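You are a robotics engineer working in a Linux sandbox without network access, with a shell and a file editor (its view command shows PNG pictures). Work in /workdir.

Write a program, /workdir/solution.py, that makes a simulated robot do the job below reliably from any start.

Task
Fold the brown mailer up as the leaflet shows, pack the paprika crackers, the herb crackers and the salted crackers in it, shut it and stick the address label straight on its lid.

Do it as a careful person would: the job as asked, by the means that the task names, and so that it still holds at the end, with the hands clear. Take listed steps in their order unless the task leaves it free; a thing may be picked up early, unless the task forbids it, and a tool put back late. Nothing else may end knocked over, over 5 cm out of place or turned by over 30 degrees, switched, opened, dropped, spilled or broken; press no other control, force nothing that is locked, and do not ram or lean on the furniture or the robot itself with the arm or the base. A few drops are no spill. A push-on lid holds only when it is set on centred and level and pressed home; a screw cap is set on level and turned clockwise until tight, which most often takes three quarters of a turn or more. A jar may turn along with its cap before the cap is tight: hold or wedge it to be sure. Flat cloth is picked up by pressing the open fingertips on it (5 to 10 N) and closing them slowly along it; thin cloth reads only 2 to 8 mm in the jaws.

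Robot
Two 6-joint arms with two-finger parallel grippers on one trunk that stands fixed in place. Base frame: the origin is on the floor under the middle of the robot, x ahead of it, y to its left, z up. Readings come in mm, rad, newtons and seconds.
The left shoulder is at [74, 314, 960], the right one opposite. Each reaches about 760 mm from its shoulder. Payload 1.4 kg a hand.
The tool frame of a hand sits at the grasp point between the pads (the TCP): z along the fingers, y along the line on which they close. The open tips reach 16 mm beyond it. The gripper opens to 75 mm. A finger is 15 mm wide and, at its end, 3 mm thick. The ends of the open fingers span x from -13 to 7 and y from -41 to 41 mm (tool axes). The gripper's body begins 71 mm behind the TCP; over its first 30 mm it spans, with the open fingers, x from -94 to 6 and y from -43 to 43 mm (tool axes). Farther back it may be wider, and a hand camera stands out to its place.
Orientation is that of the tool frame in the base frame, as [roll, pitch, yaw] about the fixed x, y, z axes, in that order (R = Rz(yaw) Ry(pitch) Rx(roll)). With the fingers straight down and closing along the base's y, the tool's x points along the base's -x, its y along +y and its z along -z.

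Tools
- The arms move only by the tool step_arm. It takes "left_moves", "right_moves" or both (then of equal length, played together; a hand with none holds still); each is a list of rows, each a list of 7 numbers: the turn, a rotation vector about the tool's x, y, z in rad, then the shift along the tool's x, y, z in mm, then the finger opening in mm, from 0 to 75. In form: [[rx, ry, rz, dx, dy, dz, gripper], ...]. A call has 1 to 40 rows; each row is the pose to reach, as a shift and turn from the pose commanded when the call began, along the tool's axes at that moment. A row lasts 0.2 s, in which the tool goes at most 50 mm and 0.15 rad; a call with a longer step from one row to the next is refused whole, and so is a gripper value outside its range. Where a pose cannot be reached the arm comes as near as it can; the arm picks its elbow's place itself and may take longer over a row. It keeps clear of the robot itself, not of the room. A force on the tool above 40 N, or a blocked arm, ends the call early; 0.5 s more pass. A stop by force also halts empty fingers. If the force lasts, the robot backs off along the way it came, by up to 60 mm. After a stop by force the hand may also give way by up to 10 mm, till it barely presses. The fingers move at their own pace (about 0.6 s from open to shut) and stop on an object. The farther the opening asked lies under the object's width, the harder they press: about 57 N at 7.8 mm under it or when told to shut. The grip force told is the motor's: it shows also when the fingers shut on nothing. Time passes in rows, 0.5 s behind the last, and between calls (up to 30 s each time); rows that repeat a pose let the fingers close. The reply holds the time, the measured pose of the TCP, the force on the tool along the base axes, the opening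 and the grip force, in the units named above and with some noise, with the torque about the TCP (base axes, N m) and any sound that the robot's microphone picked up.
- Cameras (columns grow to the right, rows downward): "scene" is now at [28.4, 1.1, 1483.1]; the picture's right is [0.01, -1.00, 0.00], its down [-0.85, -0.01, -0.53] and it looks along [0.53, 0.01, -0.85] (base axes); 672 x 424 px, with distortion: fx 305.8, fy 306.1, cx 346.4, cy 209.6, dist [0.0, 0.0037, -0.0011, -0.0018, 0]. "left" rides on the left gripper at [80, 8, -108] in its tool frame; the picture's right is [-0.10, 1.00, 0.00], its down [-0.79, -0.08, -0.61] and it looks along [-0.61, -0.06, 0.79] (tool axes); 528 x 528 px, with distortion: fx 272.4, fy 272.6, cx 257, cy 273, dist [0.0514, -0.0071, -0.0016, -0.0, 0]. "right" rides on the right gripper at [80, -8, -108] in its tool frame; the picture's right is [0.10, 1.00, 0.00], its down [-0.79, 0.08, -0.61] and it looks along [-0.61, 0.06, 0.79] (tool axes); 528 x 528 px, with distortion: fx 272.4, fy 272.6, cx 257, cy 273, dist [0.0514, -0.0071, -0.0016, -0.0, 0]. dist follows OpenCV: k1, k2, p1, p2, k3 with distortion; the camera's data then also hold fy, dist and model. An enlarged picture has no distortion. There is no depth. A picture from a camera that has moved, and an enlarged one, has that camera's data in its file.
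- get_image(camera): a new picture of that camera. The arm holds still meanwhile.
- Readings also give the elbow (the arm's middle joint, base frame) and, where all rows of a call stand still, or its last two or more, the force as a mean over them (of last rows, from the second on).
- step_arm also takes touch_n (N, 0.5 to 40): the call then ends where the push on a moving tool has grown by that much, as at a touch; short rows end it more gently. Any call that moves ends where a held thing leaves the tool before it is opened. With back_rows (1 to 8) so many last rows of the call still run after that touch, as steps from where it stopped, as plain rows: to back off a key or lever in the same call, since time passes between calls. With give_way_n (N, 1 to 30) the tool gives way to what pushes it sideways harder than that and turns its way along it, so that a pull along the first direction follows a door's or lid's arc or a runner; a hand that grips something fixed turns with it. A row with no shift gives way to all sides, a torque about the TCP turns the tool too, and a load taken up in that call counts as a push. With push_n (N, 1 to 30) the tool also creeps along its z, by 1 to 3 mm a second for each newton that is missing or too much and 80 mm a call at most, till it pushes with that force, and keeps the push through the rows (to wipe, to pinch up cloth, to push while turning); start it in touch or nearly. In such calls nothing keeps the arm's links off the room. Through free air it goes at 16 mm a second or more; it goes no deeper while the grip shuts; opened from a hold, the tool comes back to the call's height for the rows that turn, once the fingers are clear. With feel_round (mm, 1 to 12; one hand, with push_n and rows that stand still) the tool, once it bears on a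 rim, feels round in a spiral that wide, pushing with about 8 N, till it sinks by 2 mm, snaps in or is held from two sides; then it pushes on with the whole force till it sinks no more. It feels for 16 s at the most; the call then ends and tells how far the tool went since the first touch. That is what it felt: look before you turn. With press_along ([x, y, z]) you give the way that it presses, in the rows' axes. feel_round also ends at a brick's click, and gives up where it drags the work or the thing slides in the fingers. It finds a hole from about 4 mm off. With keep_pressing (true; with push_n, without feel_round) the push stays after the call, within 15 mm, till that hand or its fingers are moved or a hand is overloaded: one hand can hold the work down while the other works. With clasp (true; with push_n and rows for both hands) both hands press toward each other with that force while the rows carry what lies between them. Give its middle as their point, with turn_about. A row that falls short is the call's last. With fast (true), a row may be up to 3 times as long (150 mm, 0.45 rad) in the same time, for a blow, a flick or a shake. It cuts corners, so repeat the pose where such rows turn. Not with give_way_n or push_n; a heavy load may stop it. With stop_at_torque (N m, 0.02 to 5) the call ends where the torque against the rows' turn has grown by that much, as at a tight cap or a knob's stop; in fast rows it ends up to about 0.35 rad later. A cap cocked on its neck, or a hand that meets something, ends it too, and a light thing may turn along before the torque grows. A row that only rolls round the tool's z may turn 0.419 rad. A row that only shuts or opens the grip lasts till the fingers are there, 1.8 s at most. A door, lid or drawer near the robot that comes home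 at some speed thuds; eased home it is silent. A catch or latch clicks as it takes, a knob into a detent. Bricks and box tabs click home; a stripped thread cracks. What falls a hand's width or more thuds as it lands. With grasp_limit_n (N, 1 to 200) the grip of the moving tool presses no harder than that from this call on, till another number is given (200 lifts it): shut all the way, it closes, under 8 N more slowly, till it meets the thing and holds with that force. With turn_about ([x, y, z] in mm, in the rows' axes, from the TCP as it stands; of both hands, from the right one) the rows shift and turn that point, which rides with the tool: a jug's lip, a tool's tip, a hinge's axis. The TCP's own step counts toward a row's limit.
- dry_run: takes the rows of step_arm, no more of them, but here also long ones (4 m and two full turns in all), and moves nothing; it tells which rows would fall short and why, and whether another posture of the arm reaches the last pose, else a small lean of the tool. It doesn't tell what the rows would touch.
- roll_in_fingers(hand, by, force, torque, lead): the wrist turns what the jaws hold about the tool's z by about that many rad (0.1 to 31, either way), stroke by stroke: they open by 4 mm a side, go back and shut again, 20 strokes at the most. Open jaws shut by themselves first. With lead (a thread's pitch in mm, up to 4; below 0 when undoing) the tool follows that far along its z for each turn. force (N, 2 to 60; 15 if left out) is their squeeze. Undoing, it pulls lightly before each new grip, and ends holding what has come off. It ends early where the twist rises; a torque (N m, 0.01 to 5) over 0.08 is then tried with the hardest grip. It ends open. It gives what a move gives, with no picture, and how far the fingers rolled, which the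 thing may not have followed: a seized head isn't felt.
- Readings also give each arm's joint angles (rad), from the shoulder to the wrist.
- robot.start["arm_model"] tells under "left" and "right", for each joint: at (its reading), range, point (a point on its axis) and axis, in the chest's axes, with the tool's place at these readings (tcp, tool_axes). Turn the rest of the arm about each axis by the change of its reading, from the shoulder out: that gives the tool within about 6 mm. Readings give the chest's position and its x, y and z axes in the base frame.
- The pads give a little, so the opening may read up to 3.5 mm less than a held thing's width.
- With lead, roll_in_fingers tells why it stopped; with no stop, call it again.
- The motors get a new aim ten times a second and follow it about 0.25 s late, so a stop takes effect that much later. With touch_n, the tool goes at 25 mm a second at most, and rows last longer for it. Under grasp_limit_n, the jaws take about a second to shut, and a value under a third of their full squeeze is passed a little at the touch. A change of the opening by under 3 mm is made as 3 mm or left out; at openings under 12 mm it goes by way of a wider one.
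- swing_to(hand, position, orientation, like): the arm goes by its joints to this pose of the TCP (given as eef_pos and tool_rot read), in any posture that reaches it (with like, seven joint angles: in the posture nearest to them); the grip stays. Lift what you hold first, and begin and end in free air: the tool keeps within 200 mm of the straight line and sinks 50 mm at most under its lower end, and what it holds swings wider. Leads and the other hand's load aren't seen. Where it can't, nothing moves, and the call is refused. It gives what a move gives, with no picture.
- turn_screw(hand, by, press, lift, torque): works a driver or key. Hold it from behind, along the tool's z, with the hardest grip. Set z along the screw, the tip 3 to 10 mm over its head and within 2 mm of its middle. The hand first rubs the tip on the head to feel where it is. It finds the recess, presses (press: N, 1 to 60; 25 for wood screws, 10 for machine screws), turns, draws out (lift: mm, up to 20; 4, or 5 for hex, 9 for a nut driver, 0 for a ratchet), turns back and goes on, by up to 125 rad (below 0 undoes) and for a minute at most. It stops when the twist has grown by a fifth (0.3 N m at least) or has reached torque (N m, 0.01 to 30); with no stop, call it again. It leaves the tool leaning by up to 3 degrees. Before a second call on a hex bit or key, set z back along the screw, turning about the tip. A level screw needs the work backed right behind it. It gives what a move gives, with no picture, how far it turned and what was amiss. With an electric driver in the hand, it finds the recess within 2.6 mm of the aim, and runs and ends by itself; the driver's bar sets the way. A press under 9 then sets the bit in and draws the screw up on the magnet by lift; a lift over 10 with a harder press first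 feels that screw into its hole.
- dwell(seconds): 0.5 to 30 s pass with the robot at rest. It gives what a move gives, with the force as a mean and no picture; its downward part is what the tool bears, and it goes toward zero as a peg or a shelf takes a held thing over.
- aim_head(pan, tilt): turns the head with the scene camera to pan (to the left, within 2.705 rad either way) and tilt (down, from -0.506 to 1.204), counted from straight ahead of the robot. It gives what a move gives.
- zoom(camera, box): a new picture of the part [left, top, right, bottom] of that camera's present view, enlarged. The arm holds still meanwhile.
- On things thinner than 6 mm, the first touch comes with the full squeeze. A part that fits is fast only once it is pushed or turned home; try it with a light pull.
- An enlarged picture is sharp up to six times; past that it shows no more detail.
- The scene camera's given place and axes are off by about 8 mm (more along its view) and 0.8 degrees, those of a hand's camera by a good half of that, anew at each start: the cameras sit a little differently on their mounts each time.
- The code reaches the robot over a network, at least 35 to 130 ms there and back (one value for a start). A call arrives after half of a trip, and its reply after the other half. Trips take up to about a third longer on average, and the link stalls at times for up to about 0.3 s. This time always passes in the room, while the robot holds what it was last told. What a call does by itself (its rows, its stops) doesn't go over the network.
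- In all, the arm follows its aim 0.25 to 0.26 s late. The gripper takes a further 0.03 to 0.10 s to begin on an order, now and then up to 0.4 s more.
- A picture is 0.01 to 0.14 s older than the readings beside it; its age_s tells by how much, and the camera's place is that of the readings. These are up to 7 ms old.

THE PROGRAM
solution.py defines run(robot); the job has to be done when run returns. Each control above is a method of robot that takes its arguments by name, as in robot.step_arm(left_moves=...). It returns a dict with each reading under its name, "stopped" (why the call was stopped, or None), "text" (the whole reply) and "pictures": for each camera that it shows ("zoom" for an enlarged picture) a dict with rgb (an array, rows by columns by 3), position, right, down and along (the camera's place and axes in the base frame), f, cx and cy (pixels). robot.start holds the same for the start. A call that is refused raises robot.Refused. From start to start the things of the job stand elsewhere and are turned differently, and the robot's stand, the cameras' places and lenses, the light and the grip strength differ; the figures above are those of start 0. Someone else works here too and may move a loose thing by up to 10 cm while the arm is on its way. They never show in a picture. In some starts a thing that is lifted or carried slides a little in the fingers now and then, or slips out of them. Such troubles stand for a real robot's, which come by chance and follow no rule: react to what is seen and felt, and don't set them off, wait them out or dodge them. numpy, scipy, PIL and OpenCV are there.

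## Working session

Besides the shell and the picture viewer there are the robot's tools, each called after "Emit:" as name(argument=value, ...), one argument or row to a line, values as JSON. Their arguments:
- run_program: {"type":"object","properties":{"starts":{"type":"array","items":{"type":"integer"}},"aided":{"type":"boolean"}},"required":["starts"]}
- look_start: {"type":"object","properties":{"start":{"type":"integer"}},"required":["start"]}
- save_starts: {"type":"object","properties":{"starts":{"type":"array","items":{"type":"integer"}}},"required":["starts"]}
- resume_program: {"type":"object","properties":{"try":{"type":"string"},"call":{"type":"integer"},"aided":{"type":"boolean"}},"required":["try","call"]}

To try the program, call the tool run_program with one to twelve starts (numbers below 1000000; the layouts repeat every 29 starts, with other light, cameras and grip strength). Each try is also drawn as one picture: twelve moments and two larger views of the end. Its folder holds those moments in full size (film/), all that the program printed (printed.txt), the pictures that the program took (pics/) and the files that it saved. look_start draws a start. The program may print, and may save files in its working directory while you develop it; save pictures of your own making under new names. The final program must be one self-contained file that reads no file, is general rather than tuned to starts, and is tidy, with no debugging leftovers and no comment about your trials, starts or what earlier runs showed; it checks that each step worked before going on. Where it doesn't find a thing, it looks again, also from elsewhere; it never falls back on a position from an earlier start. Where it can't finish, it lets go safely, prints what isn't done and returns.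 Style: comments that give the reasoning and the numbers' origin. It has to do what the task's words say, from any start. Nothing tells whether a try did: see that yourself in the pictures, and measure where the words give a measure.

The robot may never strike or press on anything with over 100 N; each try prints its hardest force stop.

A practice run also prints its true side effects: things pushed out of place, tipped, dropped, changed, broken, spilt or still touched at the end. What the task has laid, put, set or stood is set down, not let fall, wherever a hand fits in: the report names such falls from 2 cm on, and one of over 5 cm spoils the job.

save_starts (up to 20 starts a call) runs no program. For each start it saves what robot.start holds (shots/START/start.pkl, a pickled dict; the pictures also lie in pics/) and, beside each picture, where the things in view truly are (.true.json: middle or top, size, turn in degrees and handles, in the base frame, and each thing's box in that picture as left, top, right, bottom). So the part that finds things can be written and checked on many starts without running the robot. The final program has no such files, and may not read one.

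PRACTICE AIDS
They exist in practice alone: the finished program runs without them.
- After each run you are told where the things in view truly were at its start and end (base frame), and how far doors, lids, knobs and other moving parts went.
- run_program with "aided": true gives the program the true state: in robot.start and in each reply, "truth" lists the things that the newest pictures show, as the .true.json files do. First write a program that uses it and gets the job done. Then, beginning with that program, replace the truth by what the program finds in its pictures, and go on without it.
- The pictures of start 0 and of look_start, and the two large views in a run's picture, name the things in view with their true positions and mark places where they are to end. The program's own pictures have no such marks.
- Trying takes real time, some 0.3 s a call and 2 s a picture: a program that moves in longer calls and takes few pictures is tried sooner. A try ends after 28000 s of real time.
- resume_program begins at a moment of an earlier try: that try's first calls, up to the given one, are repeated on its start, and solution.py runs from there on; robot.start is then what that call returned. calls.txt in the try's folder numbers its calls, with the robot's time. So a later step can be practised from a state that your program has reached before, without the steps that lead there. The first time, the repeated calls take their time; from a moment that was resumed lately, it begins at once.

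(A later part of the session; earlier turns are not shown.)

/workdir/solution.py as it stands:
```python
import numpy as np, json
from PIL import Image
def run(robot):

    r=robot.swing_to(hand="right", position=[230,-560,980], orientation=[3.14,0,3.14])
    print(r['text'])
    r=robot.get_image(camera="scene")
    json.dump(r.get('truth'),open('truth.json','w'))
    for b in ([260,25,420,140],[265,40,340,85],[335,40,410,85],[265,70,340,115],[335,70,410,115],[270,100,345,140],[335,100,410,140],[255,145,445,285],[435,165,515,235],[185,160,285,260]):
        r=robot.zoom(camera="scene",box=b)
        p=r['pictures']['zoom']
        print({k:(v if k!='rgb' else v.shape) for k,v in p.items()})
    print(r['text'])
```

Emit:
run_program(
  starts=[0],
  aided=true,
)

```text
start 0: the program ran to its end; ended at 3 s after 12 calls; force stops 0; side effects: none; picture: runs/003_start0/film.png
truly, at the start (base frame, mm): brown mailer middle [451.0, -2.0, 741.0], turned -77.0 degrees; paprika crackers middle [433.0, 319.0, 753.0], turned -85.0 degrees; brown mailer inside top [455.0, -1.0, 743.0], turned -77.0 degrees; herb crackers middle [508.0, 321.0, 753.0], turned -92.0 degrees; salted crackers middle [582.0, 324.0, 753.0], turned -86.0 degrees; address label middle [492.0, -350.0, 815.0], turned -90.0 degrees; brown mailer front wall middle [368.0, -22.0, 741.0], turned to 0.0 degrees (shut 90.0, open 0.0); brown mailer right front ear middle [397.0, -138.0, 741.0], turned to -0.0 degrees (shut 90.0, open 0.0); brown mailer left front ear middle [341.0, 95.0, 741.0], turned to -0.0 degrees (shut 90.0, open 0.0); brown mailer right outer wall middle [480.0, -126.0, 741.0], turned to -0.0 degrees (shut 90.0, open 0.0); brown mailer right wall top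 middle [488.0, -157.0, 741.0], turned to 0.0 degrees (shut 90.0, open 0.0); brown mailer right inner wall middle [495.0, -188.0, 741.0], turned to 0.0 degrees (shut 90.0, open 0.0); brown mailer left outer wall middle [421.0, 122.0, 741.0], turned to -0.0 degrees (shut 90.0, open 0.0); brown mailer left wall top middle [414.0, 154.0, 741.0], turned to 0.0 degrees (shut 90.0, open 0.0); order tray middle [508.0, 321.0, 746.0], turned -88.0 degrees; brown mailer back wall middle [534.0, 18.0, 741.0], turned to -0.0 degrees (shut 90.0, open 0.0)
truly, at the end (base frame, mm): brown mailer middle [451.0, -2.0, 741.0], turned -77.0 degrees; paprika crackers middle [433.0, 319.0, 753.0], turned -85.0 degrees; brown mailer inside top [455.0, -1.0, 743.0], turned -77.0 degrees; herb crackers middle [508.0, 321.0, 753.0], turned -92.0 degrees; salted crackers middle [582.0, 324.0, 753.0], turned -86.0 degrees; address label middle [492.0, -350.0, 815.0], turned -90.0 degrees; label feeder middle [535.0, -350.0, 777.0], turned -90.0 degrees; order tray middle [508.0, 321.0, 746.0], turned -88.0 degrees
truly, parts that move: brown mailer front wall turns from 90 (shut) to 0 (open) degrees: 0 at the start, 0 to 0 on the way, 0 at the end; brown mailer right front ear turns from 90 (shut) to 0 (open) degrees: -0 at the start, -0 to -0 on the way, -0 at the end; brown mailer left front ear turns from 90 (shut) to 0 (open) degrees: -0 at the start, -0 to -0 on the way, -0 at the end; brown mailer right outer wall turns from 90 (shut) to 0 (open) degrees: -0 at the start, -0 to -0 on the way, -0 at the end; brown mailer right wall top turns from 90 (shut) to 0 (open) degrees: 0 at the start, 0 to 0 on the way, 0 at the end; brown mailer right inner wall turns from 90 (shut) to 0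 (open) degrees: 0 at the start, 0 to 0 on the way, 0 at the end; brown mailer left outer wall turns from 90 (shut) to 0 (open) degrees: -0 at the start, -0 to -0 on the way, -0 at the end; brown mailer left wall top turns from 90 (shut) to 0 (open) degrees: 0 at the start, 0 to 0 on the way, 0 at the end
0.081, 'rgb': (422, 672, 3)}
{'position': array([2.8400e+01, 1.1000e+00, 1.4831e+03]), 'right': array([ 0.0138, -0.9999,  0.    ]), 'down': array([-0.8478, -0.0117, -0.5301]), 'along': array([ 0.5301,  0.0073, -0.8479]), 'f': 2745.6, 'cx': 727.7, 'cy': 1527.3, 'age_s': 0.095, 'rgb': (422, 672, 3)}
{'position': array([2.8400e+01, 1.1000e+00, 1.4831e+03]), 'right': array([ 0.0138, -0.9999,  0.    ]), 'down': array([-0.8478, -0.0117, -0.5301]), 'along': array([ 0.5301,  0.0073, -0.8479]), 'f': 2739.6, 'cx': 100.9, 'cy': 1525.4, 'age_s': 0.098, 'rgb': (422, 672, 3)}
{'position': array([2.8400e+01, 1.1000e+00, 1.4831e+03]), 'right': array([ 0.0138, -0.9999,  0.    ]), 'down': array([-0.8478, -0.0117, -0.5301]), 'along': array([ 0.5301,  0.0073, -0.8479]), 'f': 2745.6, 'cx': 728.4, 'cy': 1259.4, 'age_s': 0.102, 'rgb': (422, 672, 3)}
{'position': array([2.8400e+01, 1.1000e+00, 1.4831e+03]), 'right': array([ 0.0138, -0.9999,  0.    ]), 'down': array([-0.8478, -0.0117, -0.5301]), 'along': array([ 0.5301,  0.0073, -0.8479]), 'f': 2736.6, 'cx': 101.6, 'cy': 1256.8, 'age_s': 0.106, 'rgb': (422, 672, 3)}
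{'position': array([2.8400e+01, 1.1000e+00, 1.4831e+03]), 'right': array([ 0.0138, -0.9999,  0.    ]), 'down': array([-0.8478, -0.0117, -0.5301]), 'along': array([ 0.5301,  0.0073, -0.8479]), 'f': 2742.6, 'cx': 683.7, 'cy': 1012.5, 'age_s': 0.109, 'rgb': (422, 672, 3)}
{'position': array([2.8400e+01, 1.1000e+00, 1.4831e+03]), 'right': array([ 0.0138, -0.9999,  0.    ]), 'down': array([-0.8478, -0.0117, -0.5301]), 'along': array([ 0.5301,  0.0073, -0.8479]), 'f': 2739.6, 'cx': 101.7, 'cy': 1012.3, 'age_s': 0.09, 'rgb': (422, 672, 3)}
{'position': array([2.8400e+01, 1.1000e+00, 1.4831e+03]), 'right': array([ 0.0138, -0.9999,  0.    ]), 'down': array([-0.8478, -0.0117, -0.5301]), 'along': array([ 0.5301,  0.0073, -0.8479]), 'f': 922.3, 'cx': 324.5, 'cy': 194.6, 'age_s': 0.093, 'rgb': (422, 672, 3)}
{'position': array([2.8400e+01, 1.1000e+00, 1.4831e+03]), 'right': array([ 0.0138, -0.9999,  0.    ]), 'down': array([-0.8478, -0.0117, -0.5301]), 'along': array([ 0.5301,  0.0073, -0.8479]), 'f': 1844.6, 'cx': -441.6, 'cy': 268.5, 'age_s': 0.097, 'rgb': (422, 672, 3)}
{'position': array([2.8400e+01, 1.1000e+00, 1.4831e+03]), 'right': array([ 0.0138, -0.9999,  0.    ]), 'down': array([-0.8478, -0.0117, -0.5301]), 'along': array([ 0.5301,  0.0073, -0.8479]), 'f': 1294.7, 'cx': 806.2, 'cy': 209.2, 'age_s': 0.11, 'rgb': (422, 672, 3)}
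4.23 times; it has an f, cx and cy of its own
```

```bash
cd /workdir; ls runs/003_start0 runs/003_start0/pics; cat runs/003_start0/calls.txt; python3 - <<'E'
from PIL import Image
import glob
fs=sorted(glob.glob('runs/003_start0/pics/*zoom*.png'))
m=Image.new('RGB',(672*2,422*3))
for j,f in enumerate(fs[1:7]): m.paste(Image.open(f),((j%2)*672,(j//2)*422))
m.save('pics/leaf.png')
m=Image.new('RGB',(672*2,422*2))
for j,f in enumerate([fs[0]]+fs[7:]): m.paste(Image.open(f),((j%2)*672,(j//2)*422))
m.save('pics/things.png')
E
```

```text
runs/003_start0:
calls.txt
film
film.png
pics
printed.txt
solution.py
truth.json

runs/003_start0/pics:
000_left.json
000_left.png
000_right.json
000_right.png
000_scene.json
000_scene.png
002_scene.json
002_scene.png
003_zoom.json
003_zoom.png
004_zoom.json
004_zoom.png
005_zoom.json
005_zoom.png
006_zoom.json
006_zoom.png
007_zoom.json
007_zoom.png
008_zoom.json
008_zoom.png
009_zoom.json
009_zoom.png
010_zoom.json
010_zoom.png
011_zoom.json
011_zoom.png
012_zoom.json
012_zoom.png
1 1.9 s swing_to
2 2.0 s get_image
3 2.0 s zoom
4 2.1 s zoom
5 2.2 s zoom
6 2.3 s zoom
7 2.3 s zoom
8 2.4 s zoom
9 2.5 s zoom
10 2.5 s zoom
11 2.6 s zoom
12 2.7 s zoom
```

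View /workdir/pics/leaf.png

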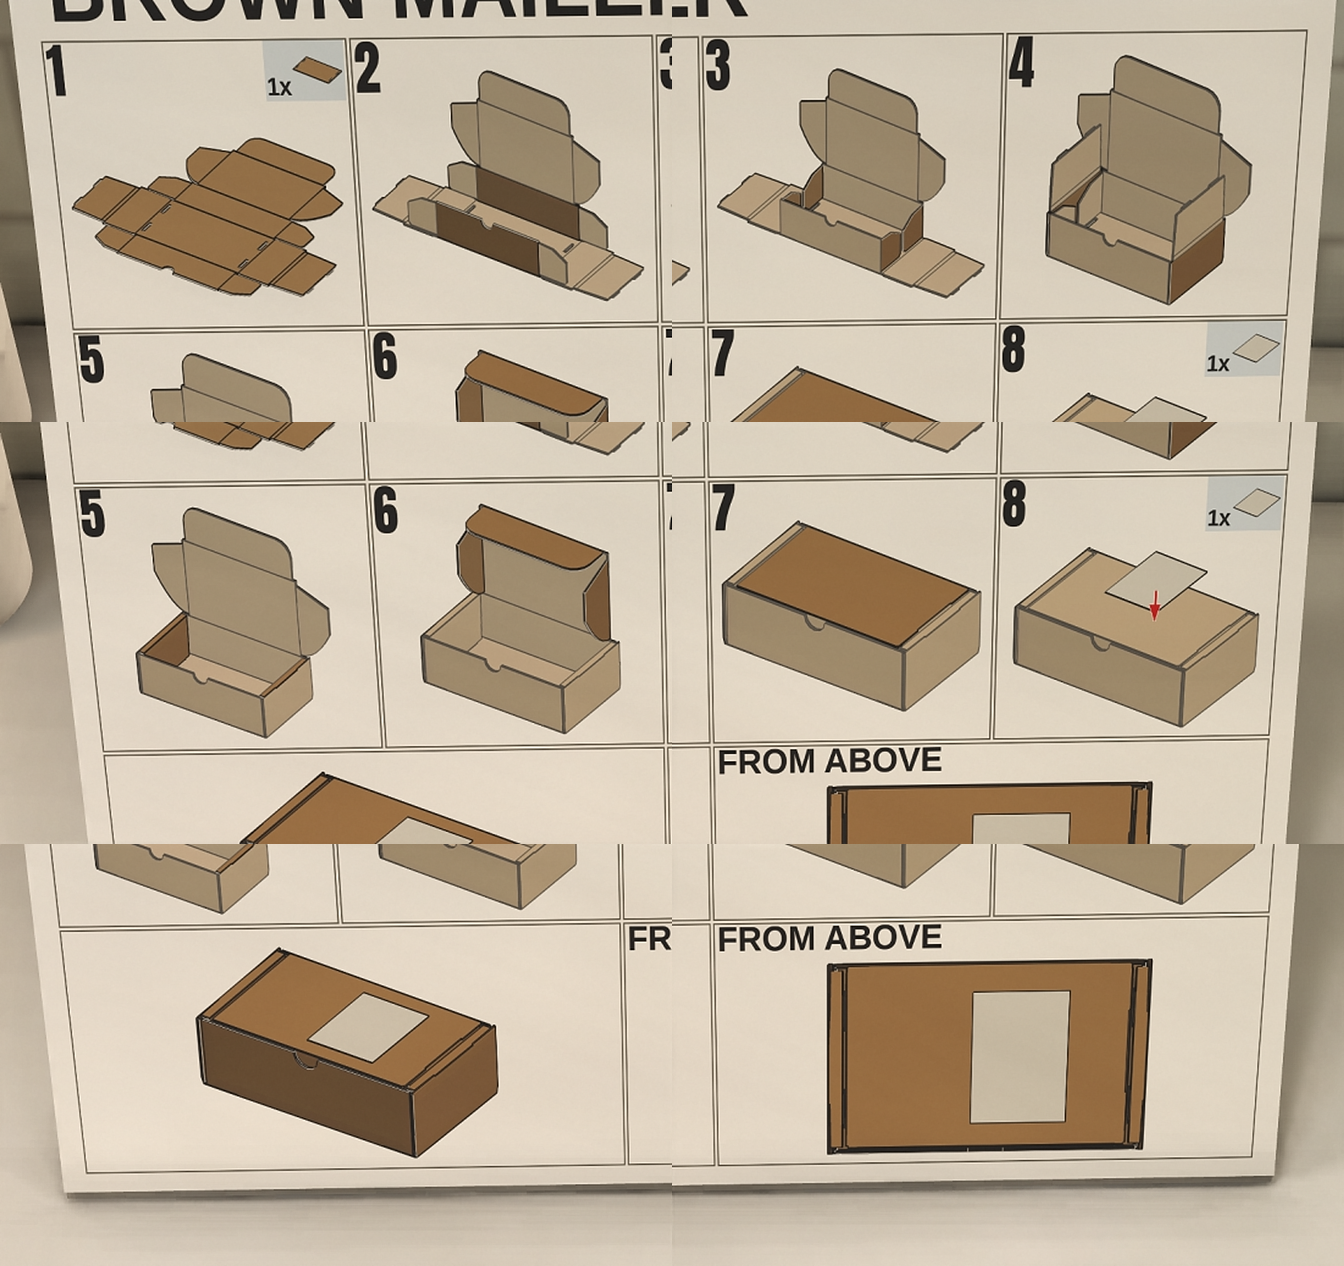

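View /workdir/pics/things.png

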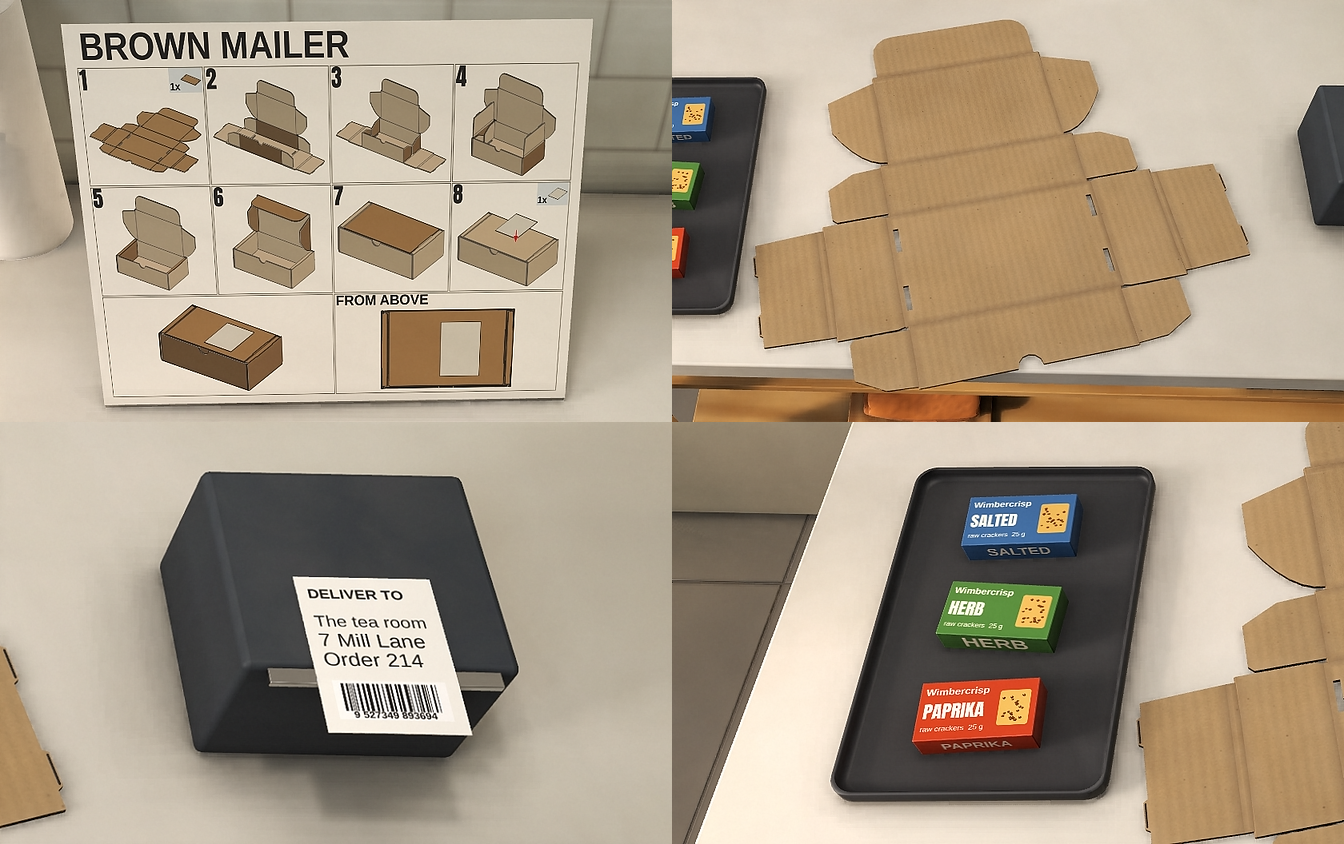

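```bash
cd /workdir; python3 - <<'E'
import json,numpy as np,glob
t=json.load(open('runs/003_start0/truth.json'))
print(type(t))
if isinstance(t,dict): print(t.keys())
for x in (t if isinstance(t,list) else t['things']): print(x)
# average part geometry in the mailer frame over all the starts
acc={}
for i in range(15):
    d={}
    for c in ['scene','left','right']:
        for t in json.load(open(f'/workdir/shots/{i}/pics/000_{c}.true.json'))['things']:
            d[t['name']]=t
    m=d['brown mailer']; 
    c=np.array(m['centre']); a=np.radians(m['yaw']+90)
    R=np.array([[np.cos(a),-np.sin(a),0],[np.sin(a),np.cos(a),0],[0,0,1]])
    for n,t in d.items():
        if n.startswith('brown mailer '):
            for k in ['centre','top','pivot']:
                if k in t: acc.setdefault((n,k),[]).append(R.T@(np.array(t[k])-c))
            if 'handles' in t: acc.setdefault((n,'handle'),[]).append(R.T@(np.array(t['handles'][0])-c))
            if 'axis' in t: acc.setdefault((n,'axis'),[]).append(R.T@(np.array(t['axis'])))
for k,v in sorted(acc.items()): print(k,len(v),np.mean(v,0).round(1),np.std(v,0).round(1))
E
```

```text
<class 'list'>
{'name': 'brown mailer', 'centre': [451.0, -2.0, 741.0], 'size': [196.0, 113.0, 3.0], 'yaw': -77.0, 'tilt': 0, 'foot_top_z': [740.0, 743.0]}
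{'name': 'paprika crackers', 'centre': [433.0, 319.0, 753.0], 'size': [74.0, 42.0, 18.0], 'yaw': -85.0, 'tilt': 0, 'foot_top_z': [744.0, 762.0]}
{'name': 'brown mailer inside', 'top': [455.0, -1.0, 743.0], 'size': [152.0, 86.0], 'yaw': -77.0}
{'name': 'herb crackers', 'centre': [508.0, 321.0, 753.0], 'size': [74.0, 42.0, 18.0], 'yaw': -92.0, 'tilt': 0, 'foot_top_z': [744.0, 762.0]}
{'name': 'salted crackers', 'centre': [582.0, 324.0, 753.0], 'size': [74.0, 42.0, 18.0], 'yaw': -86.0, 'tilt': 0, 'foot_top_z': [744.0, 762.0]}
{'name': 'address label', 'centre': [492.0, -350.0, 815.0], 'size': [60.0, 80.0, 0.0], 'yaw': -90.0, 'tilt': 0, 'foot_top_z': [814.0, 816.0]}
{'name': 'label feeder', 'centre': [535.0, -350.0, 777.0], 'size': [120.0, 118.0, 75.0], 'yaw': -90.0, 'tilt': 0, 'foot_top_z': [740.0, 815.0]}
{'name': 'order tray', 'centre': [508.0, 321.0, 746.0], 'size': [170.0, 260.0, 13.0], 'yaw': -88.0, 'tilt': 0, 'foot_top_z': [740.0, 753.0]}
('brown mailer back wall', 'axis') 11 [ 0. -1.  0.] [0. 0. 0.]
('brown mailer back wall', 'centre') 11 [85.7  0.1  0. ] [0.4 0.5 0. ]
('brown mailer back wall', 'pivot') 11 [56.5  0.1  0. ] [0.4 0.4 0. ]
('brown mailer front wall', 'axis') 15 [-0.  1.  0.] [0. 0. 0.]
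('brown mailer front wall', 'centre') 15 [-85.2  -0.5   0. ] [0.4 0.4 0. ]
('brown mailer front wall', 'pivot') 15 [-56.6  -0.1   0. ] [0.4 0.4 0. ]
('brown mailer inside', 'top') 15 [ 4.  -0.2  2. ] [0.2 0.3 0. ]
('brown mailer left back ear', 'axis') 4 [ 1. -0.  0.] [0. 0. 0.]
('brown mailer left back ear', 'centre') 4 [ 84.7 119.4   0. ] [0.4 0.2 0. ]
('brown mailer left back ear', 'handle') 4 [ 80.7 138.9   0. ] [0.6 0.2 0. ]
('brown mailer left back ear', 'pivot') 4 [86.3 94.2  0. ] [0.4 0.1 0. ]
('brown mailer left front ear', 'axis') 15 [1. 0. 0.] [0. 0. 0.]
('brown mailer left front ear', 'centre') 15 [-84.5 119.6   0. ] [0.7 0.6 0. ]
('brown mailer left front ear', 'handle') 15 [-80.7 139.    0. ] [0.9 0.5 0. ]
('brown mailer left front ear', 'pivot') 15 [-86.4  94.7   0. ] [0.7 0.5 0. ]
('brown mailer left inner wall', 'axis') 6 [1. 0. 0.] [0. 0. 0.]
('brown mailer left inner wall', 'centre') 6 [ -0.  191.7   0. ] [1.  0.3 0. ]
('brown mailer left inner wall', 'handle') 6 [-1.000e-01  2.124e+02  0.000e+00] [0.9 0.2 0. ]
('brown mailer left inner wall', 'pivot') 6 [  0.  162.9   0. ] [1.  0.3 0. ]
('brown mailer left lid wing', 'axis') 1 [ 1. -0.  0.] [0. 0. 0.]
('brown mailer left lid wing', 'centre') 1 [170.4 108.    0. ] [0. 0. 0.]
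('brown mailer left lid wing', 'handle') 1 [181.9 127.8   0. ] [0. 0. 0.]
('brown mailer left lid wing', 'pivot') 1 [167.8  86.2   0. ] [0. 0. 0.]
('brown mailer left outer wall', 'axis') 14 [1. 0. 0.] [0. 0. 0.]
('brown mailer left outer wall', 'centre') 14 [ -0.3 127.5   0. ] [0.8 0.2 0. ]
('brown mailer left outer wall', 'pivot') 14 [-0.1 98.2  0. ] [0.4 0.3 0. ]
('brown mailer left wall top', 'axis') 11 [ 1. -0.  0.] [0. 0. 0.]
('brown mailer left wall top', 'centre') 11 [-1.000e-01  1.597e+02  0.000e+00] [0.8 0.4 0. ]
('brown mailer left wall top', 'pivot') 11 [-1.000e-01  1.562e+02  0.000e+00] [1.  0.2 0. ]
('brown mailer right back ear', 'axis') 10 [-1. -0.  0.] [0. 0. 0.]
('brown mailer right back ear', 'centre') 10 [  84.3 -119.8    0. ] [0.8 0.6 0. ]
('brown mailer right back ear', 'handle') 10 [  80.5 -139.4    0. ] [1.1 0.6 0. ]
('brown mailer right back ear', 'pivot') 10 [ 86.3 -94.8   0. ] [0.6 0.6 0. ]
('brown mailer right front ear', 'axis') 12 [-1. -0.  0.] [0. 0. 0.]
('brown mailer right front ear', 'centre') 12 [ -83.9 -120.2    0. ] [0.8 0.3 0. ]
('brown mailer right front ear', 'handle') 12 [ -80.  -139.6    0. ] [0.9 0.5 0. ]
('brown mailer right front ear', 'pivot') 12 [-86.2 -95.2   0. ] [0.8 0.6 0. ]
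('brown mailer right inner wall', 'axis') 14 [-1. -0.  0.] [0. 0. 0.]
('brown mailer right inner wall', 'centre') 14 [   0.3 -191.7    0. ] [1.2 0.3 0. ]
('brown mailer right inner wall', 'handle') 14 [   0.5 -212.4    0. ] [1.2 0.3 0. ]
('brown mailer right inner wall', 'pivot') 14 [   0.4 -163.1    0. ] [0.9 0.4 0. ]
('brown mailer right lid wing', 'axis') 1 [-1. -0.  0.] [0. 0. 0.]
('brown mailer right lid wing', 'centre') 1 [ 171.1 -106.7    0. ] [0. 0. 0.]
('brown mailer right lid wing', 'handle') 1 [ 183.2 -126.5    0. ] [0. 0. 0.]
('brown mailer right lid wing', 'pivot') 1 [168.9 -85.8   0. ] [0. 0. 0.]
('brown mailer right outer wall', 'axis') 12 [-1. -0.  0.] [0. 0. 0.]
('brown mailer right outer wall', 'centre') 12 [   0.2 -127.6    0. ] [0.8 0.4 0. ]
('brown mailer right outer wall', 'pivot') 12 [  0.2 -98.2   0. ] [0.8 0.2 0. ]
('brown mailer right wall top', 'axis') 14 [-1. -0.  0.] [0. 0. 0.]
('brown mailer right wall top', 'centre') 14 [   0.3 -160.     0. ] [1.  0.4 0. ]
('brown mailer right wall top', 'pivot') 14 [   0.2 -156.4    0. ] [0.9 0.3 0. ]
```

```bash
cd /workdir; cat > rect.py <<'E'
import numpy as np, cv2, json
def load(f):
    c=json.load(open(f[:-4]+'.json')); c['rgb']=cv2.imread(f)[:,:,::-1]; return c
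def proj(c,P):
    d=np.asarray(P,float)-np.array(c['position'])
    z=d@np.array(c['along']); x=d@np.array(c['right'])/z; y=d@np.array(c['down'])/z
    if 'dist' in c:
        k1,k2,p1,p2,k3=c['dist']; r2=x*x+y*y; g=1+k1*r2+k2*r2*r2+k3*r2**3
        x,y=x*g+2*p1*x*y+p2*(r2+2*x*x), y*g+p1*(r2+2*y*y)+2*p2*x*y
    return np.stack([c['f']*x+c['cx'], c.get('fy',c['f'])*y+c['cy']],-1)
def top(c,cen,yaw,z,xr,yr,s):
    xs=np.arange(xr[1],xr[0],-1/s); ys=np.arange(yr[1],yr[0],-1/s)
    X,Y=np.meshgrid(xs,ys,indexing='ij'); ca,sa=np.cos(yaw),np.sin(yaw)
    P=np.stack([cen[0]+ca*X-sa*Y,cen[1]+sa*X+ca*Y,np.full_like(X,z)],-1)
    uv=proj(c,P).astype(np.float32)
    return cv2.remap(np.ascontiguousarray(c['rgb']),uv[...,0],uv[...,1],cv2.INTER_CUBIC)
E
python3 - <<'E'
from rect import *
c=load('runs/003_start0/pics/010_zoom.png')
s=3
im=top(c,(451,-2),np.radians(13),743,(-150,320),(-250,250),s)
im=np.ascontiguousarray(im[:,:,::-1])
for x in range(-150,320,50):
    v=int((320-x)*s); cv2.line(im,(0,v),(im.shape[1],v),(255,0,0),1); cv2.putText(im,str(x),(0,v-2),0,0.5,(255,0,0))
for y in range(-250,251,50):
    u=int((250-y)*s); cv2.line(im,(u,0),(u,im.shape[0]),(255,0,0),1); cv2.putText(im,str(y),(u+2,15),0,0.5,(255,0,0))
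cv2.imwrite('pics/top.png',im)
E
```

```text
(no output)
```

View /workdir/pics/top.png

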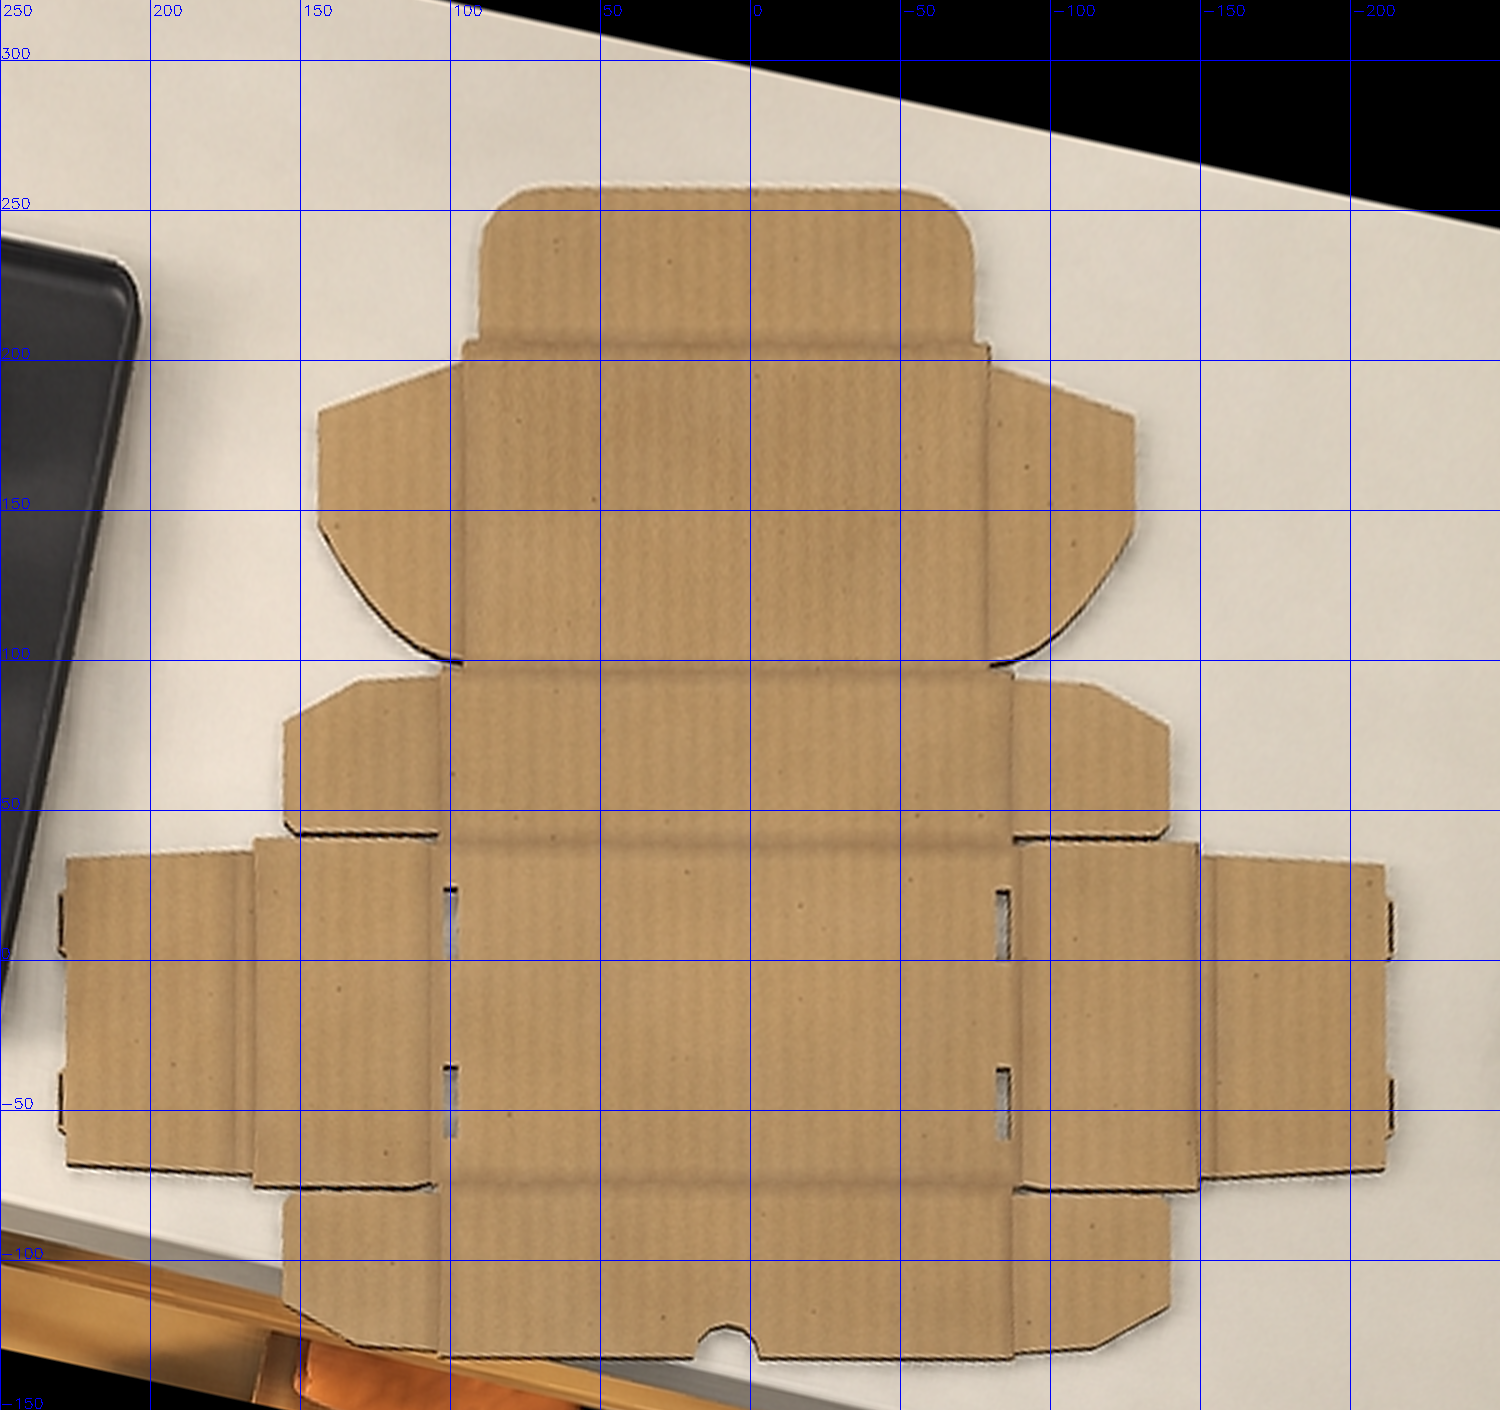

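```bash
cd /workdir; mkdir -p src; cat > src/lib0.py <<'E'
import numpy as np, json, time, pickle
import cv2
from scipy.spatial.transform import Rotation as Rot
np.set_printoptions(precision=1,suppress=True,linewidth=170)
def unit(v):
    v=np.asarray(v,float); return v/np.linalg.norm(v)
def rot(axis,deg): return Rot.from_rotvec(unit(axis)*np.radians(deg)).as_matrix()
def frame(z,y=None,x=None):
    z=unit(z)
    if y is not None:
        y=unit(y-np.dot(y,z)*z); x=np.cross(y,z)
    else:
        x=unit(x-np.dot(x,z)*z); y=np.cross(z,x)
    return np.stack([x,y,z],1)
DOWN=np.diag([-1.,1,-1])
class Bot:
    def __init__(s,robot):
        s.r=robot; s.last=robot.start; s.cmd={}; s.grip={}
        for h in ('left','right'):
            s.cmd[h]=s.pose(h); s.grip[h]=s.last[h+'_grip_width']
    def pose(s,h):
        return np.array(s.last[h+'_eef_pos']),Rot.from_euler('xyz',s.last[h+'_tool_rot']).as_matrix()
    def path(s,h,way,v=40,w=0.14):
        P,R=s.cmd[h]; out=[]; g=s.grip[h]
        for wp in way:
            P1=P if wp[0] is None else np.asarray(wp[0],float); R1=R if len(wp)<2 or wp[1] is None else wp[1]
            if len(wp)>2 and wp[2] is not None: g=wp[2]
            rv=Rot.from_matrix(R.T@R1).as_rotvec()
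            n=max(1,int(np.ceil(max(np.linalg.norm(P1-P)/v,np.linalg.norm(rv)/w))))
            for k in range(1,n+1): out.append((P+(P1-P)*k/n,R@Rot.from_rotvec(rv*k/n).as_matrix(),g))
            P,R=P1,R1
        return out
    def go(s,left=None,right=None,v=40,w=0.14,tag='',**kw):
        ps={h:s.path(h,wy,v,w) for h,wy in (('left',left),('right',right)) if wy}
        n=max(len(p) for p in ps.values())
        for h in ps: ps[h]+= [ps[h][-1]]*(n-len(ps[h]))
        for a in range(0,n,40):
            args={}
            for h,p in ps.items():
                P,R=s.cmd[h]
                args[h+'_moves']=[[*map(float,Rot.from_matrix(R.T@r).as_rotvec()),*map(float,R.T@(q-P)),float(g)] for q,r,g in p[a:a+40]]
            s.last=s.r.step_arm(**args,**kw)
            for h,p in ps.items():
                q,r,g=p[a:a+40][-1]; s.cmd[h]=(q,r); s.grip[h]=g
            if s.last['stopped']:
                for h in ps: s.cmd[h]=s.pose(h)
                break
        for h in ps:
            P,R=s.pose(h); q,r,g=ps[h][-1]
            print(f"{tag} t={s.last['time']:.1f} {h[0]} at",P,'err',P-q,'rot',np.degrees(Rot.from_matrix(R@r.T).as_rotvec()),'F',np.array(s.last[h+'_ft_force']),'g',s.last[h+'_grip_width'],s.last['stopped'] or '')
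        return s.last
E
cat > src/e1.py <<'E'
def run(robot):
    b=Bot(robot)
    t=time.time()
    r=b.go(right=[([400,-150,900],DOWN)],left=[([350,400,900],DOWN)])
    print(time.time()-t); print(r['text']); print(r.keys(), r['pictures'].keys())
    # right gripper seen from the side by the scene camera
    b.go(right=[([400,-100,900],rot([0,0,1],90)@DOWN)])
    robot.zoom(camera='scene',box=[300,90,500,290])
    b.go(right=[([400,-0,1000],rot([0,0,1],90)@rot([0,1,0],-90)@DOWN)])
    robot.zoom(camera='scene',box=[300,50,560,290])
    robot.get_image(camera='right')
    R=frame([0,1,0],y=np.array([-0.5,0,0.85]))
    b.go(right=[([400,-0,1000],R)])
    robot.zoom(camera='scene',box=[320,50,560,290])
    robot.zoom(camera='scene',box=[320,130,420,220])
    R=frame([0,1,0],y=np.array([0.85,0,0.5]))
    b.go(right=[([400,-0,1000],R,0)])
    robot.zoom(camera='scene',box=[320,50,560,290])
    robot.zoom(camera='scene',box=[320,130,420,220])
    robot.get_image(camera='right')
    b.go(right=[([400,-200,900],DOWN,0)])
    b.go(right=[([400,-250,790],DOWN,0)])
    t=time.time()
    r=b.go(right=[([400,-250,730],DOWN,0)],v=5,touch_n=5)
    print(time.time()-t); print(r['text'])
    for k in range(4):
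        b.go(right=[(b.cmd['right'][0]+[0,0,-4],)])
    for k in range(6):
        b.go(right=[(b.cmd['right'][0]+[0,0,4],)])
E
cat src/lib0.py src/e1.py > solution.py
```

```text
(no output)
```

Emit:
run_program(
  starts=[0],
  aided=true,
)

```text
start 0: the program ran to its end; ended at 28 s after 26 calls; force stops 0; side effects: none; picture: runs/004_start0/film.png
truly, at the start (base frame, mm): brown mailer middle [451.0, -2.0, 741.0], turned -77.0 degrees; paprika crackers middle [433.0, 319.0, 753.0], turned -85.0 degrees; brown mailer inside top [455.0, -1.0, 743.0], turned -77.0 degrees; herb crackers middle [508.0, 321.0, 753.0], turned -92.0 degrees; salted crackers middle [582.0, 324.0, 753.0], turned -86.0 degrees; address label middle [492.0, -350.0, 815.0], turned -90.0 degrees; brown mailer front wall middle [368.0, -22.0, 741.0], turned to 0.0 degrees (shut 90.0, open 0.0); brown mailer right front ear middle [397.0, -138.0, 741.0], turned to -0.0 degrees (shut 90.0, open 0.0); brown mailer left front ear middle [341.0, 95.0, 741.0], turned to -0.0 degrees (shut 90.0, open 0.0); brown mailer right outer wall middle [480.0, -126.0, 741.0], turned to -0.0 degrees (shut 90.0, open 0.0); brown mailer right wall top middle [488.0, -157.0, 741.0], turned to 0.0 degrees (shut 90.0, open 0.0); brown mailer right inner wall middle [495.0, -188.0, 741.0], turned to 0.0 degrees (shut 90.0, open 0.0); brown mailer left outer wall middle [421.0, 122.0, 741.0], turned to -0.0 degrees (shut 90.0, open 0.0); brown mailer left wall top middle [414.0, 154.0, 741.0], turned to 0.0 degrees (shut 90.0, open 0.0); order tray middle [508.0, 321.0, 746.0], turned -88.0 degrees; brown mailer back wall middle [534.0, 18.0, 741.0], turned to -0.0 degrees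 (shut 90.0, open 0.0)
truly, at the end (base frame, mm): brown mailer middle [451.0, -2.0, 741.0], turned -77.0 degrees; paprika crackers middle [433.0, 319.0, 753.0], turned -85.0 degrees; brown mailer inside top [455.0, -1.0, 743.0], turned -77.0 degrees; herb crackers middle [508.0, 321.0, 753.0], turned -92.0 degrees; salted crackers middle [582.0, 324.0, 753.0], turned -86.0 degrees; address label middle [492.0, -350.0, 815.0], turned -90.0 degrees; brown mailer right inner wall middle [495.0, -188.0, 741.0], turned to 0.0 degrees (shut 90.0, open 0.0); label feeder middle [535.0, -350.0, 777.0], turned -90.0 degrees; brown mailer right wall top middle [488.0, -157.0, 741.0], turned to 0.0 degrees (shut 90.0, open 0.0); brown mailer right outer wall middle [480.0, -126.0, 741.0], turned to -0.0 degrees (shut 90.0, open 0.0); brown mailer right back ear middle [561.0, -99.0, 741.0], turned to 0.0 degrees (shut 90.0, open 0.0); brown mailer right front ear middle [397.0, -138.0, 741.0], turned to -0.0 degrees (shut 90.0, open 0.0); brown mailer right lid wing middle [642.0, -68.0, 741.0], turned to 0.0 degrees (shut 90.0, open 0.0); order tray middle [508.0, 321.0, 746.0], turned -88.0 degrees; brown mailer left inner wall middle [406.0, 185.0, 741.0], turned to 0.0 degrees (shut 90.0, open 0.0); brown mailer back wall middle [534.0, 18.0, 741.0], turned to -0.0 degrees (shut 90.0, open 0.0)
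truly, parts that move: brown mailer front wall turns from 90 (shut) to 0 (open) degrees: 0 at the start, 0 to 0 on the way, 0 at the end; brown mailer right front ear turns from 90 (shut) to 0 (open) degrees: -0 at the start, -0 to -0 on the way, -0 at the end; brown mailer left front ear turns from 90 (shut) to 0 (open) degrees: -0 at the start, -0 to -0 on the way, -0 at the end; brown mailer right outer wall turns from 90 (shut) to 0 (open) degrees: -0 at the start, -0 to -0 on the way, -0 at the end; brown mailer right wall top turns from 90 (shut) to 0 (open) degrees: 0 at the start, 0 to 0 on the way, 0 at the end; brown mailer right inner wall turns from 90 (shut) to 0 (open) degrees: 0 at the start, 0 to 0 on the way, 0 at the end; brown mailer left outer wall turns from 90 (shut) to 0 (open) degrees: -0 at the start, -0 to -0 on the way, -0 at the end; brown mailer left wall top turns from 90 (shut) to 0 (open) degrees: 0 at the start, 0 to 0 on the way, 0 at the end
[2.9 0.6 5.1] rot [-0.  -0.7 -0.5] F [0.  0.5 0.5] g 75.0 
 t=10.3 r at [ 398.4    0.7 1001.7] err [-1.6  0.7  1.7] rot [-0.2 -0.6 -0. ] F [-1.  -0.1  0.5] g 75.0 
 t=12.8 r at [401.7   1.5 996.2] err [ 1.7  1.5 -3.8] rot [ -1.8 -26.7   0.7] F [-0.5  0.6 -0.6] g 0.0 
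 t=16.2 r at [ 446.9 -203.6  915. ] err [46.9 -3.6 15. ] rot [ -1.5 -26.1   0.2] F [ 1.8 -0.5  0.3] g 0.0 
 t=17.6 r at [ 493.8 -255.4  824.2] err [93.8 -5.4 34.2] rot [ -1.6 -26.9   0.4] F [-1.4  0.8  0.5] g 0.0 
 t=20.5 r at [ 519.4 -257.   769.2] err [119.4  -7.   39.2] rot [ -1.9 -26.7   0.3] F [-0.7  0.   1. ] g 0.0 
5.472091913223267
time: 20.5
left_eef_pos: [348.2, 402.7, 899.8]
left_tool_rot: [3.138, 0.0, 3.135]
left_ft_force: [0.9, -0.1, -1.0]
left_moment: [0.01, 0.02, -0.04]
left_grip_width: 75.0
left_finger_force: 0.1
left_joint angles: [-0.297, 0.326, 0.0, 1.765, 1.049, 1.574, -0.304]
left_elbow: [160.0, 330.9, 1209.9]
right_eef_pos: [519.4, -257.0, 769.2]
right_tool_rot: [-3.105, 0.466, -3.127]
right_ft_force: [-0.7, 0.0, 1.0]
right_moment: [-0.01, 0.02, -0.04]
right_grip_width: 0.0
right_finger_force: 38.9
right_joint angles: [0.113, 0.723, 0.0, 1.747, 0.211, 1.651, 0.089]
right_elbow: [253.2, -277.9, 1157.8]
right joints allow a turn about the tool's z of: [1.92, -2.094]
chest position: [-0.0, -0.1, 960.0]
chest axes: [[1.0, 0.0, 0.0], [0.0, 1.0, 0.0], [0.0, 0.0, 1.0]]
head pan, tilt: [0.014, 1.012]
 t=21.3 r at [ 522.  -257.3  766.6] err [122.   -7.3  40.6] rot [ -1.9 -26.7   0.3] F [-1.  -0.1 -0.4] g 0.0 
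 t=22.1 r at [ 523.1 -257.   762.4] err [123.1  -7.   40.4] rot [ -1.9 -26.7   0.3] F [-1.8 -0.9  1.4] g 0.0 
 t=22.9 r at [ 525.4 -256.9  758. ] err [125.4  -6.9  40. ] rot [ -1.9 -26.7   0.3] F [-1.3 -0.6  0.5] g 0.0 
 t=23.6 r at [ 526.2 -257.2  757.9] err [126.2  -7.2  43.9] rot [ -1.9 -26.7   0.3] F [-2.2  0.6  2.3] g 0.0 
 t=24.4 r at [ 526.3 -257.2  758.4] err [126.3  -7.2  40.4] rot [ -1.9 -26.7   0.3] F [-0.3 -1.3  2.2] g 0.0 
 t=25.1 r at [ 526.1 -256.8  758.7] err [126.1  -6.8  36.7] rot [ -1.8 -26.7   0.4] F [ 0.2  0.1 -0.3] g 0.0 
 t=25.9 r at [ 525.8 -256.6  758.9] err [125.8  -6.6  32.9] rot [ -1.9 -26.7   0.3] F [ 1.2  1.3 -0.8] g 0.0 
 t=26.7 r at [ 523.5 -256.8  762.3] err [123.5  -6.8  32.3] rot [ -1.9 -26.7   0.4] F [ 1.3 -0.1 -0.5] g 0.0 
 t=27.4 r at [ 521.9 -257.   765.6] err [121.9  -7.   31.6] rot [ -1.8 -26.7   0.3] F [ 1.3  0.7 -0.5] g 0.0 
 t=28.2 r at [ 520.1 -257.5  769.4] err [120.1  -7.5  31.4] rot [ -1.8 -26.7   0.3] F [ 2.   0.1 -0.7] g 0.0
```

```bash
cd /workdir; d=$(ls -d runs/* | tail -1); cat $d/printed.txt | cut -c1-400; ls $d/pics
```

```text
 t=1.8 l at [348.9 403.2 900.3] err [-1.1  3.2  0.3] rot [ 0.3 -0.1 -0.4] F [ 0.3  0.7 -0.2] g 75.0 
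 t=1.8 r at [ 396.2 -150.8  901.4] err [-3.8 -0.8  1.4] rot [-0.1 -0.1 -0.1] F [-2.1 -1.2  0.4] g 75.0 
3.6676104068756104
time: 1.8
left_eef_pos: [348.9, 403.2, 900.3]
left_tool_rot: [3.136, 0.002, 3.135]
left_ft_force: [0.3, 0.7, -0.2]
left_moment: [0.0, -0.01, -0.02]
left_grip_width: 75.0
left_finger_force: 0.0
left_joint angles: [-0.298, 0.328, 0.0, 1.761, 1.049, 1.574, -0.304]
left_elbow: [160.0, 330.9, 1209.9]
right_eef_pos: [396.2, -150.8, 901.4]
right_tool_rot: [-3.14, 0.002, 3.14]
right_ft_force: [-2.1, -1.2, 0.4]
right_moment: [-0.01, 0.0, -0.06]
right_grip_width: 75.0
right_finger_force: 0.0
right_joint angles: [0.375, 0.557, 0.0, 1.422, 1.162, 1.574, 0.377]
right_elbow: [208.1, -241.2, 1183.9]
left joints allow a turn about the tool's z of: [1.745, -2.443]
right joints allow a turn about the tool's z of: [1.745, -2.443]
chest position: [-0.0, -0.1, 960.0]
chest axes: [[1.0, 0.0, 0.0], [0.0, 1.0, 0.0], [0.0, 0.0, 1.0]]
head pan, tilt: [0.014, 1.012]
dict_keys(['stopped', 'text', 'time', 'left_eef_pos', 'left_tool_rot', 'left_ft_force', 'left_moment', 'left_grip_width', 'left_finger_force', 'left_joint angles', 'left_elbow', 'right_eef_pos', 'right_tool_rot', 'right_ft_force', 'right_moment', 'right_grip_width', 'right_finger_force', 'right_joint angles', 'right_elbow', "left joints allow a turn about the tool's z of", "right joints allow a tu
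 t=4.9 r at [ 399.5 -100.5  895.4] err [-0.5 -0.5 -4.6] rot [-0.4  0.6 -0.4] F [ 0.2 -0.1  0.2] g 75.0 
 t=7.9 r at [ 402.9    0.6 1005.1] err [2.9 0.6 5.1] rot [-0.  -0.7 -0.5] F [0.  0.5 0.5] g 75.0 
 t=10.3 r at [ 398.4    0.7 1001.7] err [-1.6  0.7  1.7] rot [-0.2 -0.6 -0. ] F [-1.  -0.1  0.5] g 75.0 
 t=12.8 r at [401.7   1.5 996.2] err [ 1.7  1.5 -3.8] rot [ -1.8 -26.7   0.7] F [-0.5  0.6 -0.6] g 0.0 
 t=16.2 r at [ 446.9 -203.6  915. ] err [46.9 -3.6 15. ] rot [ -1.5 -26.1   0.2] F [ 1.8 -0.5  0.3] g 0.0 
 t=17.6 r at [ 493.8 -255.4  824.2] err [93.8 -5.4 34.2] rot [ -1.6 -26.9   0.4] F [-1.4  0.8  0.5] g 0.0 
 t=20.5 r at [ 519.4 -257.   769.2] err [119.4  -7.   39.2] rot [ -1.9 -26.7   0.3] F [-0.7  0.   1. ] g 0.0 
5.472091913223267
time: 20.5
left_eef_pos: [348.2, 402.7, 899.8]
left_tool_rot: [3.138, 0.0, 3.135]
left_ft_force: [0.9, -0.1, -1.0]
left_moment: [0.01, 0.02, -0.04]
left_grip_width: 75.0
left_finger_force: 0.1
left_joint angles: [-0.297, 0.326, 0.0, 1.765, 1.049, 1.574, -0.304]
left_elbow: [160.0, 330.9, 1209.9]
right_eef_pos: [519.4, -257.0, 769.2]
right_tool_rot: [-3.105, 0.466, -3.127]
right_ft_force: [-0.7, 0.0, 1.0]
right_moment: [-0.01, 0.02, -0.04]
right_grip_width: 0.0
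right_finger_force: 38.9
right_joint angles: [0.113, 0.723, 0.0, 1.747, 0.211, 1.651, 0.089]
right_elbow: [253.2, -277.9, 1157.8]
right joints allow a turn about the tool's z of: [1.92, -2.094]
chest position: [-0.0, -0.1, 960.0]
chest axes: [[1.0, 0.0, 0.0], [0.0, 1.0, 0.0], [0.0, 0.0, 1.0]]
head pan, tilt: [0.014, 1.012]
 t=21.3 r at [ 522.  -257.3  766.6] err [122.   -7.3  40.6] rot [ -1.9 -26.7   0.3] F [-1.  -0.1 -0.4] g 0.0 
 t=22.1 r at [ 523.1 -257.   762.4] err [123.1  -7.   40.4] rot [ -1.9 -26.7   0.3] F [-1.8 -0.9  1.4] g 0.0 
 t=22.9 r at [ 525.4 -256.9  758. ] err [125.4  -6.9  40. ] rot [ -1.9 -26.7   0.3] F [-1.3 -0.6  0.5] g 0.0 
 t=23.6 r at [ 526.2 -257.2  757.9] err [126.2  -7.2  43.9] rot [ -1.9 -26.7   0.3] F [-2.2  0.6  2.3] g 0.0 
 t=24.4 r at [ 526.3 -257.2  758.4] err [126.3  -7.2  40.4] rot [ -1.9 -26.7   0.3] F [-0.3 -1.3  2.2] g 0.0 
 t=25.1 r at [ 526.1 -256.8  758.7] err [126.1  -6.8  36.7] rot [ -1.8 -26.7   0.4] F [ 0.2  0.1 -0.3] g 0.0 
 t=25.9 r at [ 525.8 -256.6  758.9] err [125.8  -6.6  32.9] rot [ -1.9 -26.7   0.3] F [ 1.2  1.3 -0.8] g 0.0 
 t=26.7 r at [ 523.5 -256.8  762.3] err [123.5  -6.8  32.3] rot [ -1.9 -26.7   0.4] F [ 1.3 -0.1 -0.5] g 0.0 
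 t=27.4 r at [ 521.9 -257.   765.6] err [121.9  -7.   31.6] rot [ -1.8 -26.7   0.3] F [ 1.3  0.7 -0.5] g 0.0 
 t=28.2 r at [ 520.1 -257.5  769.4] err [120.1  -7.5  31.4] rot [ -1.8 -26.7   0.3] F [ 2.   0.1 -0.7] g 0.0 
000_left.json
000_left.png
000_right.json
000_right.png
000_scene.json
000_scene.png
003_zoom.json
003_zoom.png
006_zoom.json
006_zoom.png
007_right.json
007_right.png
009_zoom.json
009_zoom.png
010_zoom.json
010_zoom.png
012_zoom.json
012_zoom.png
013_zoom.json
013_zoom.png
015_right.json
015_right.png
```

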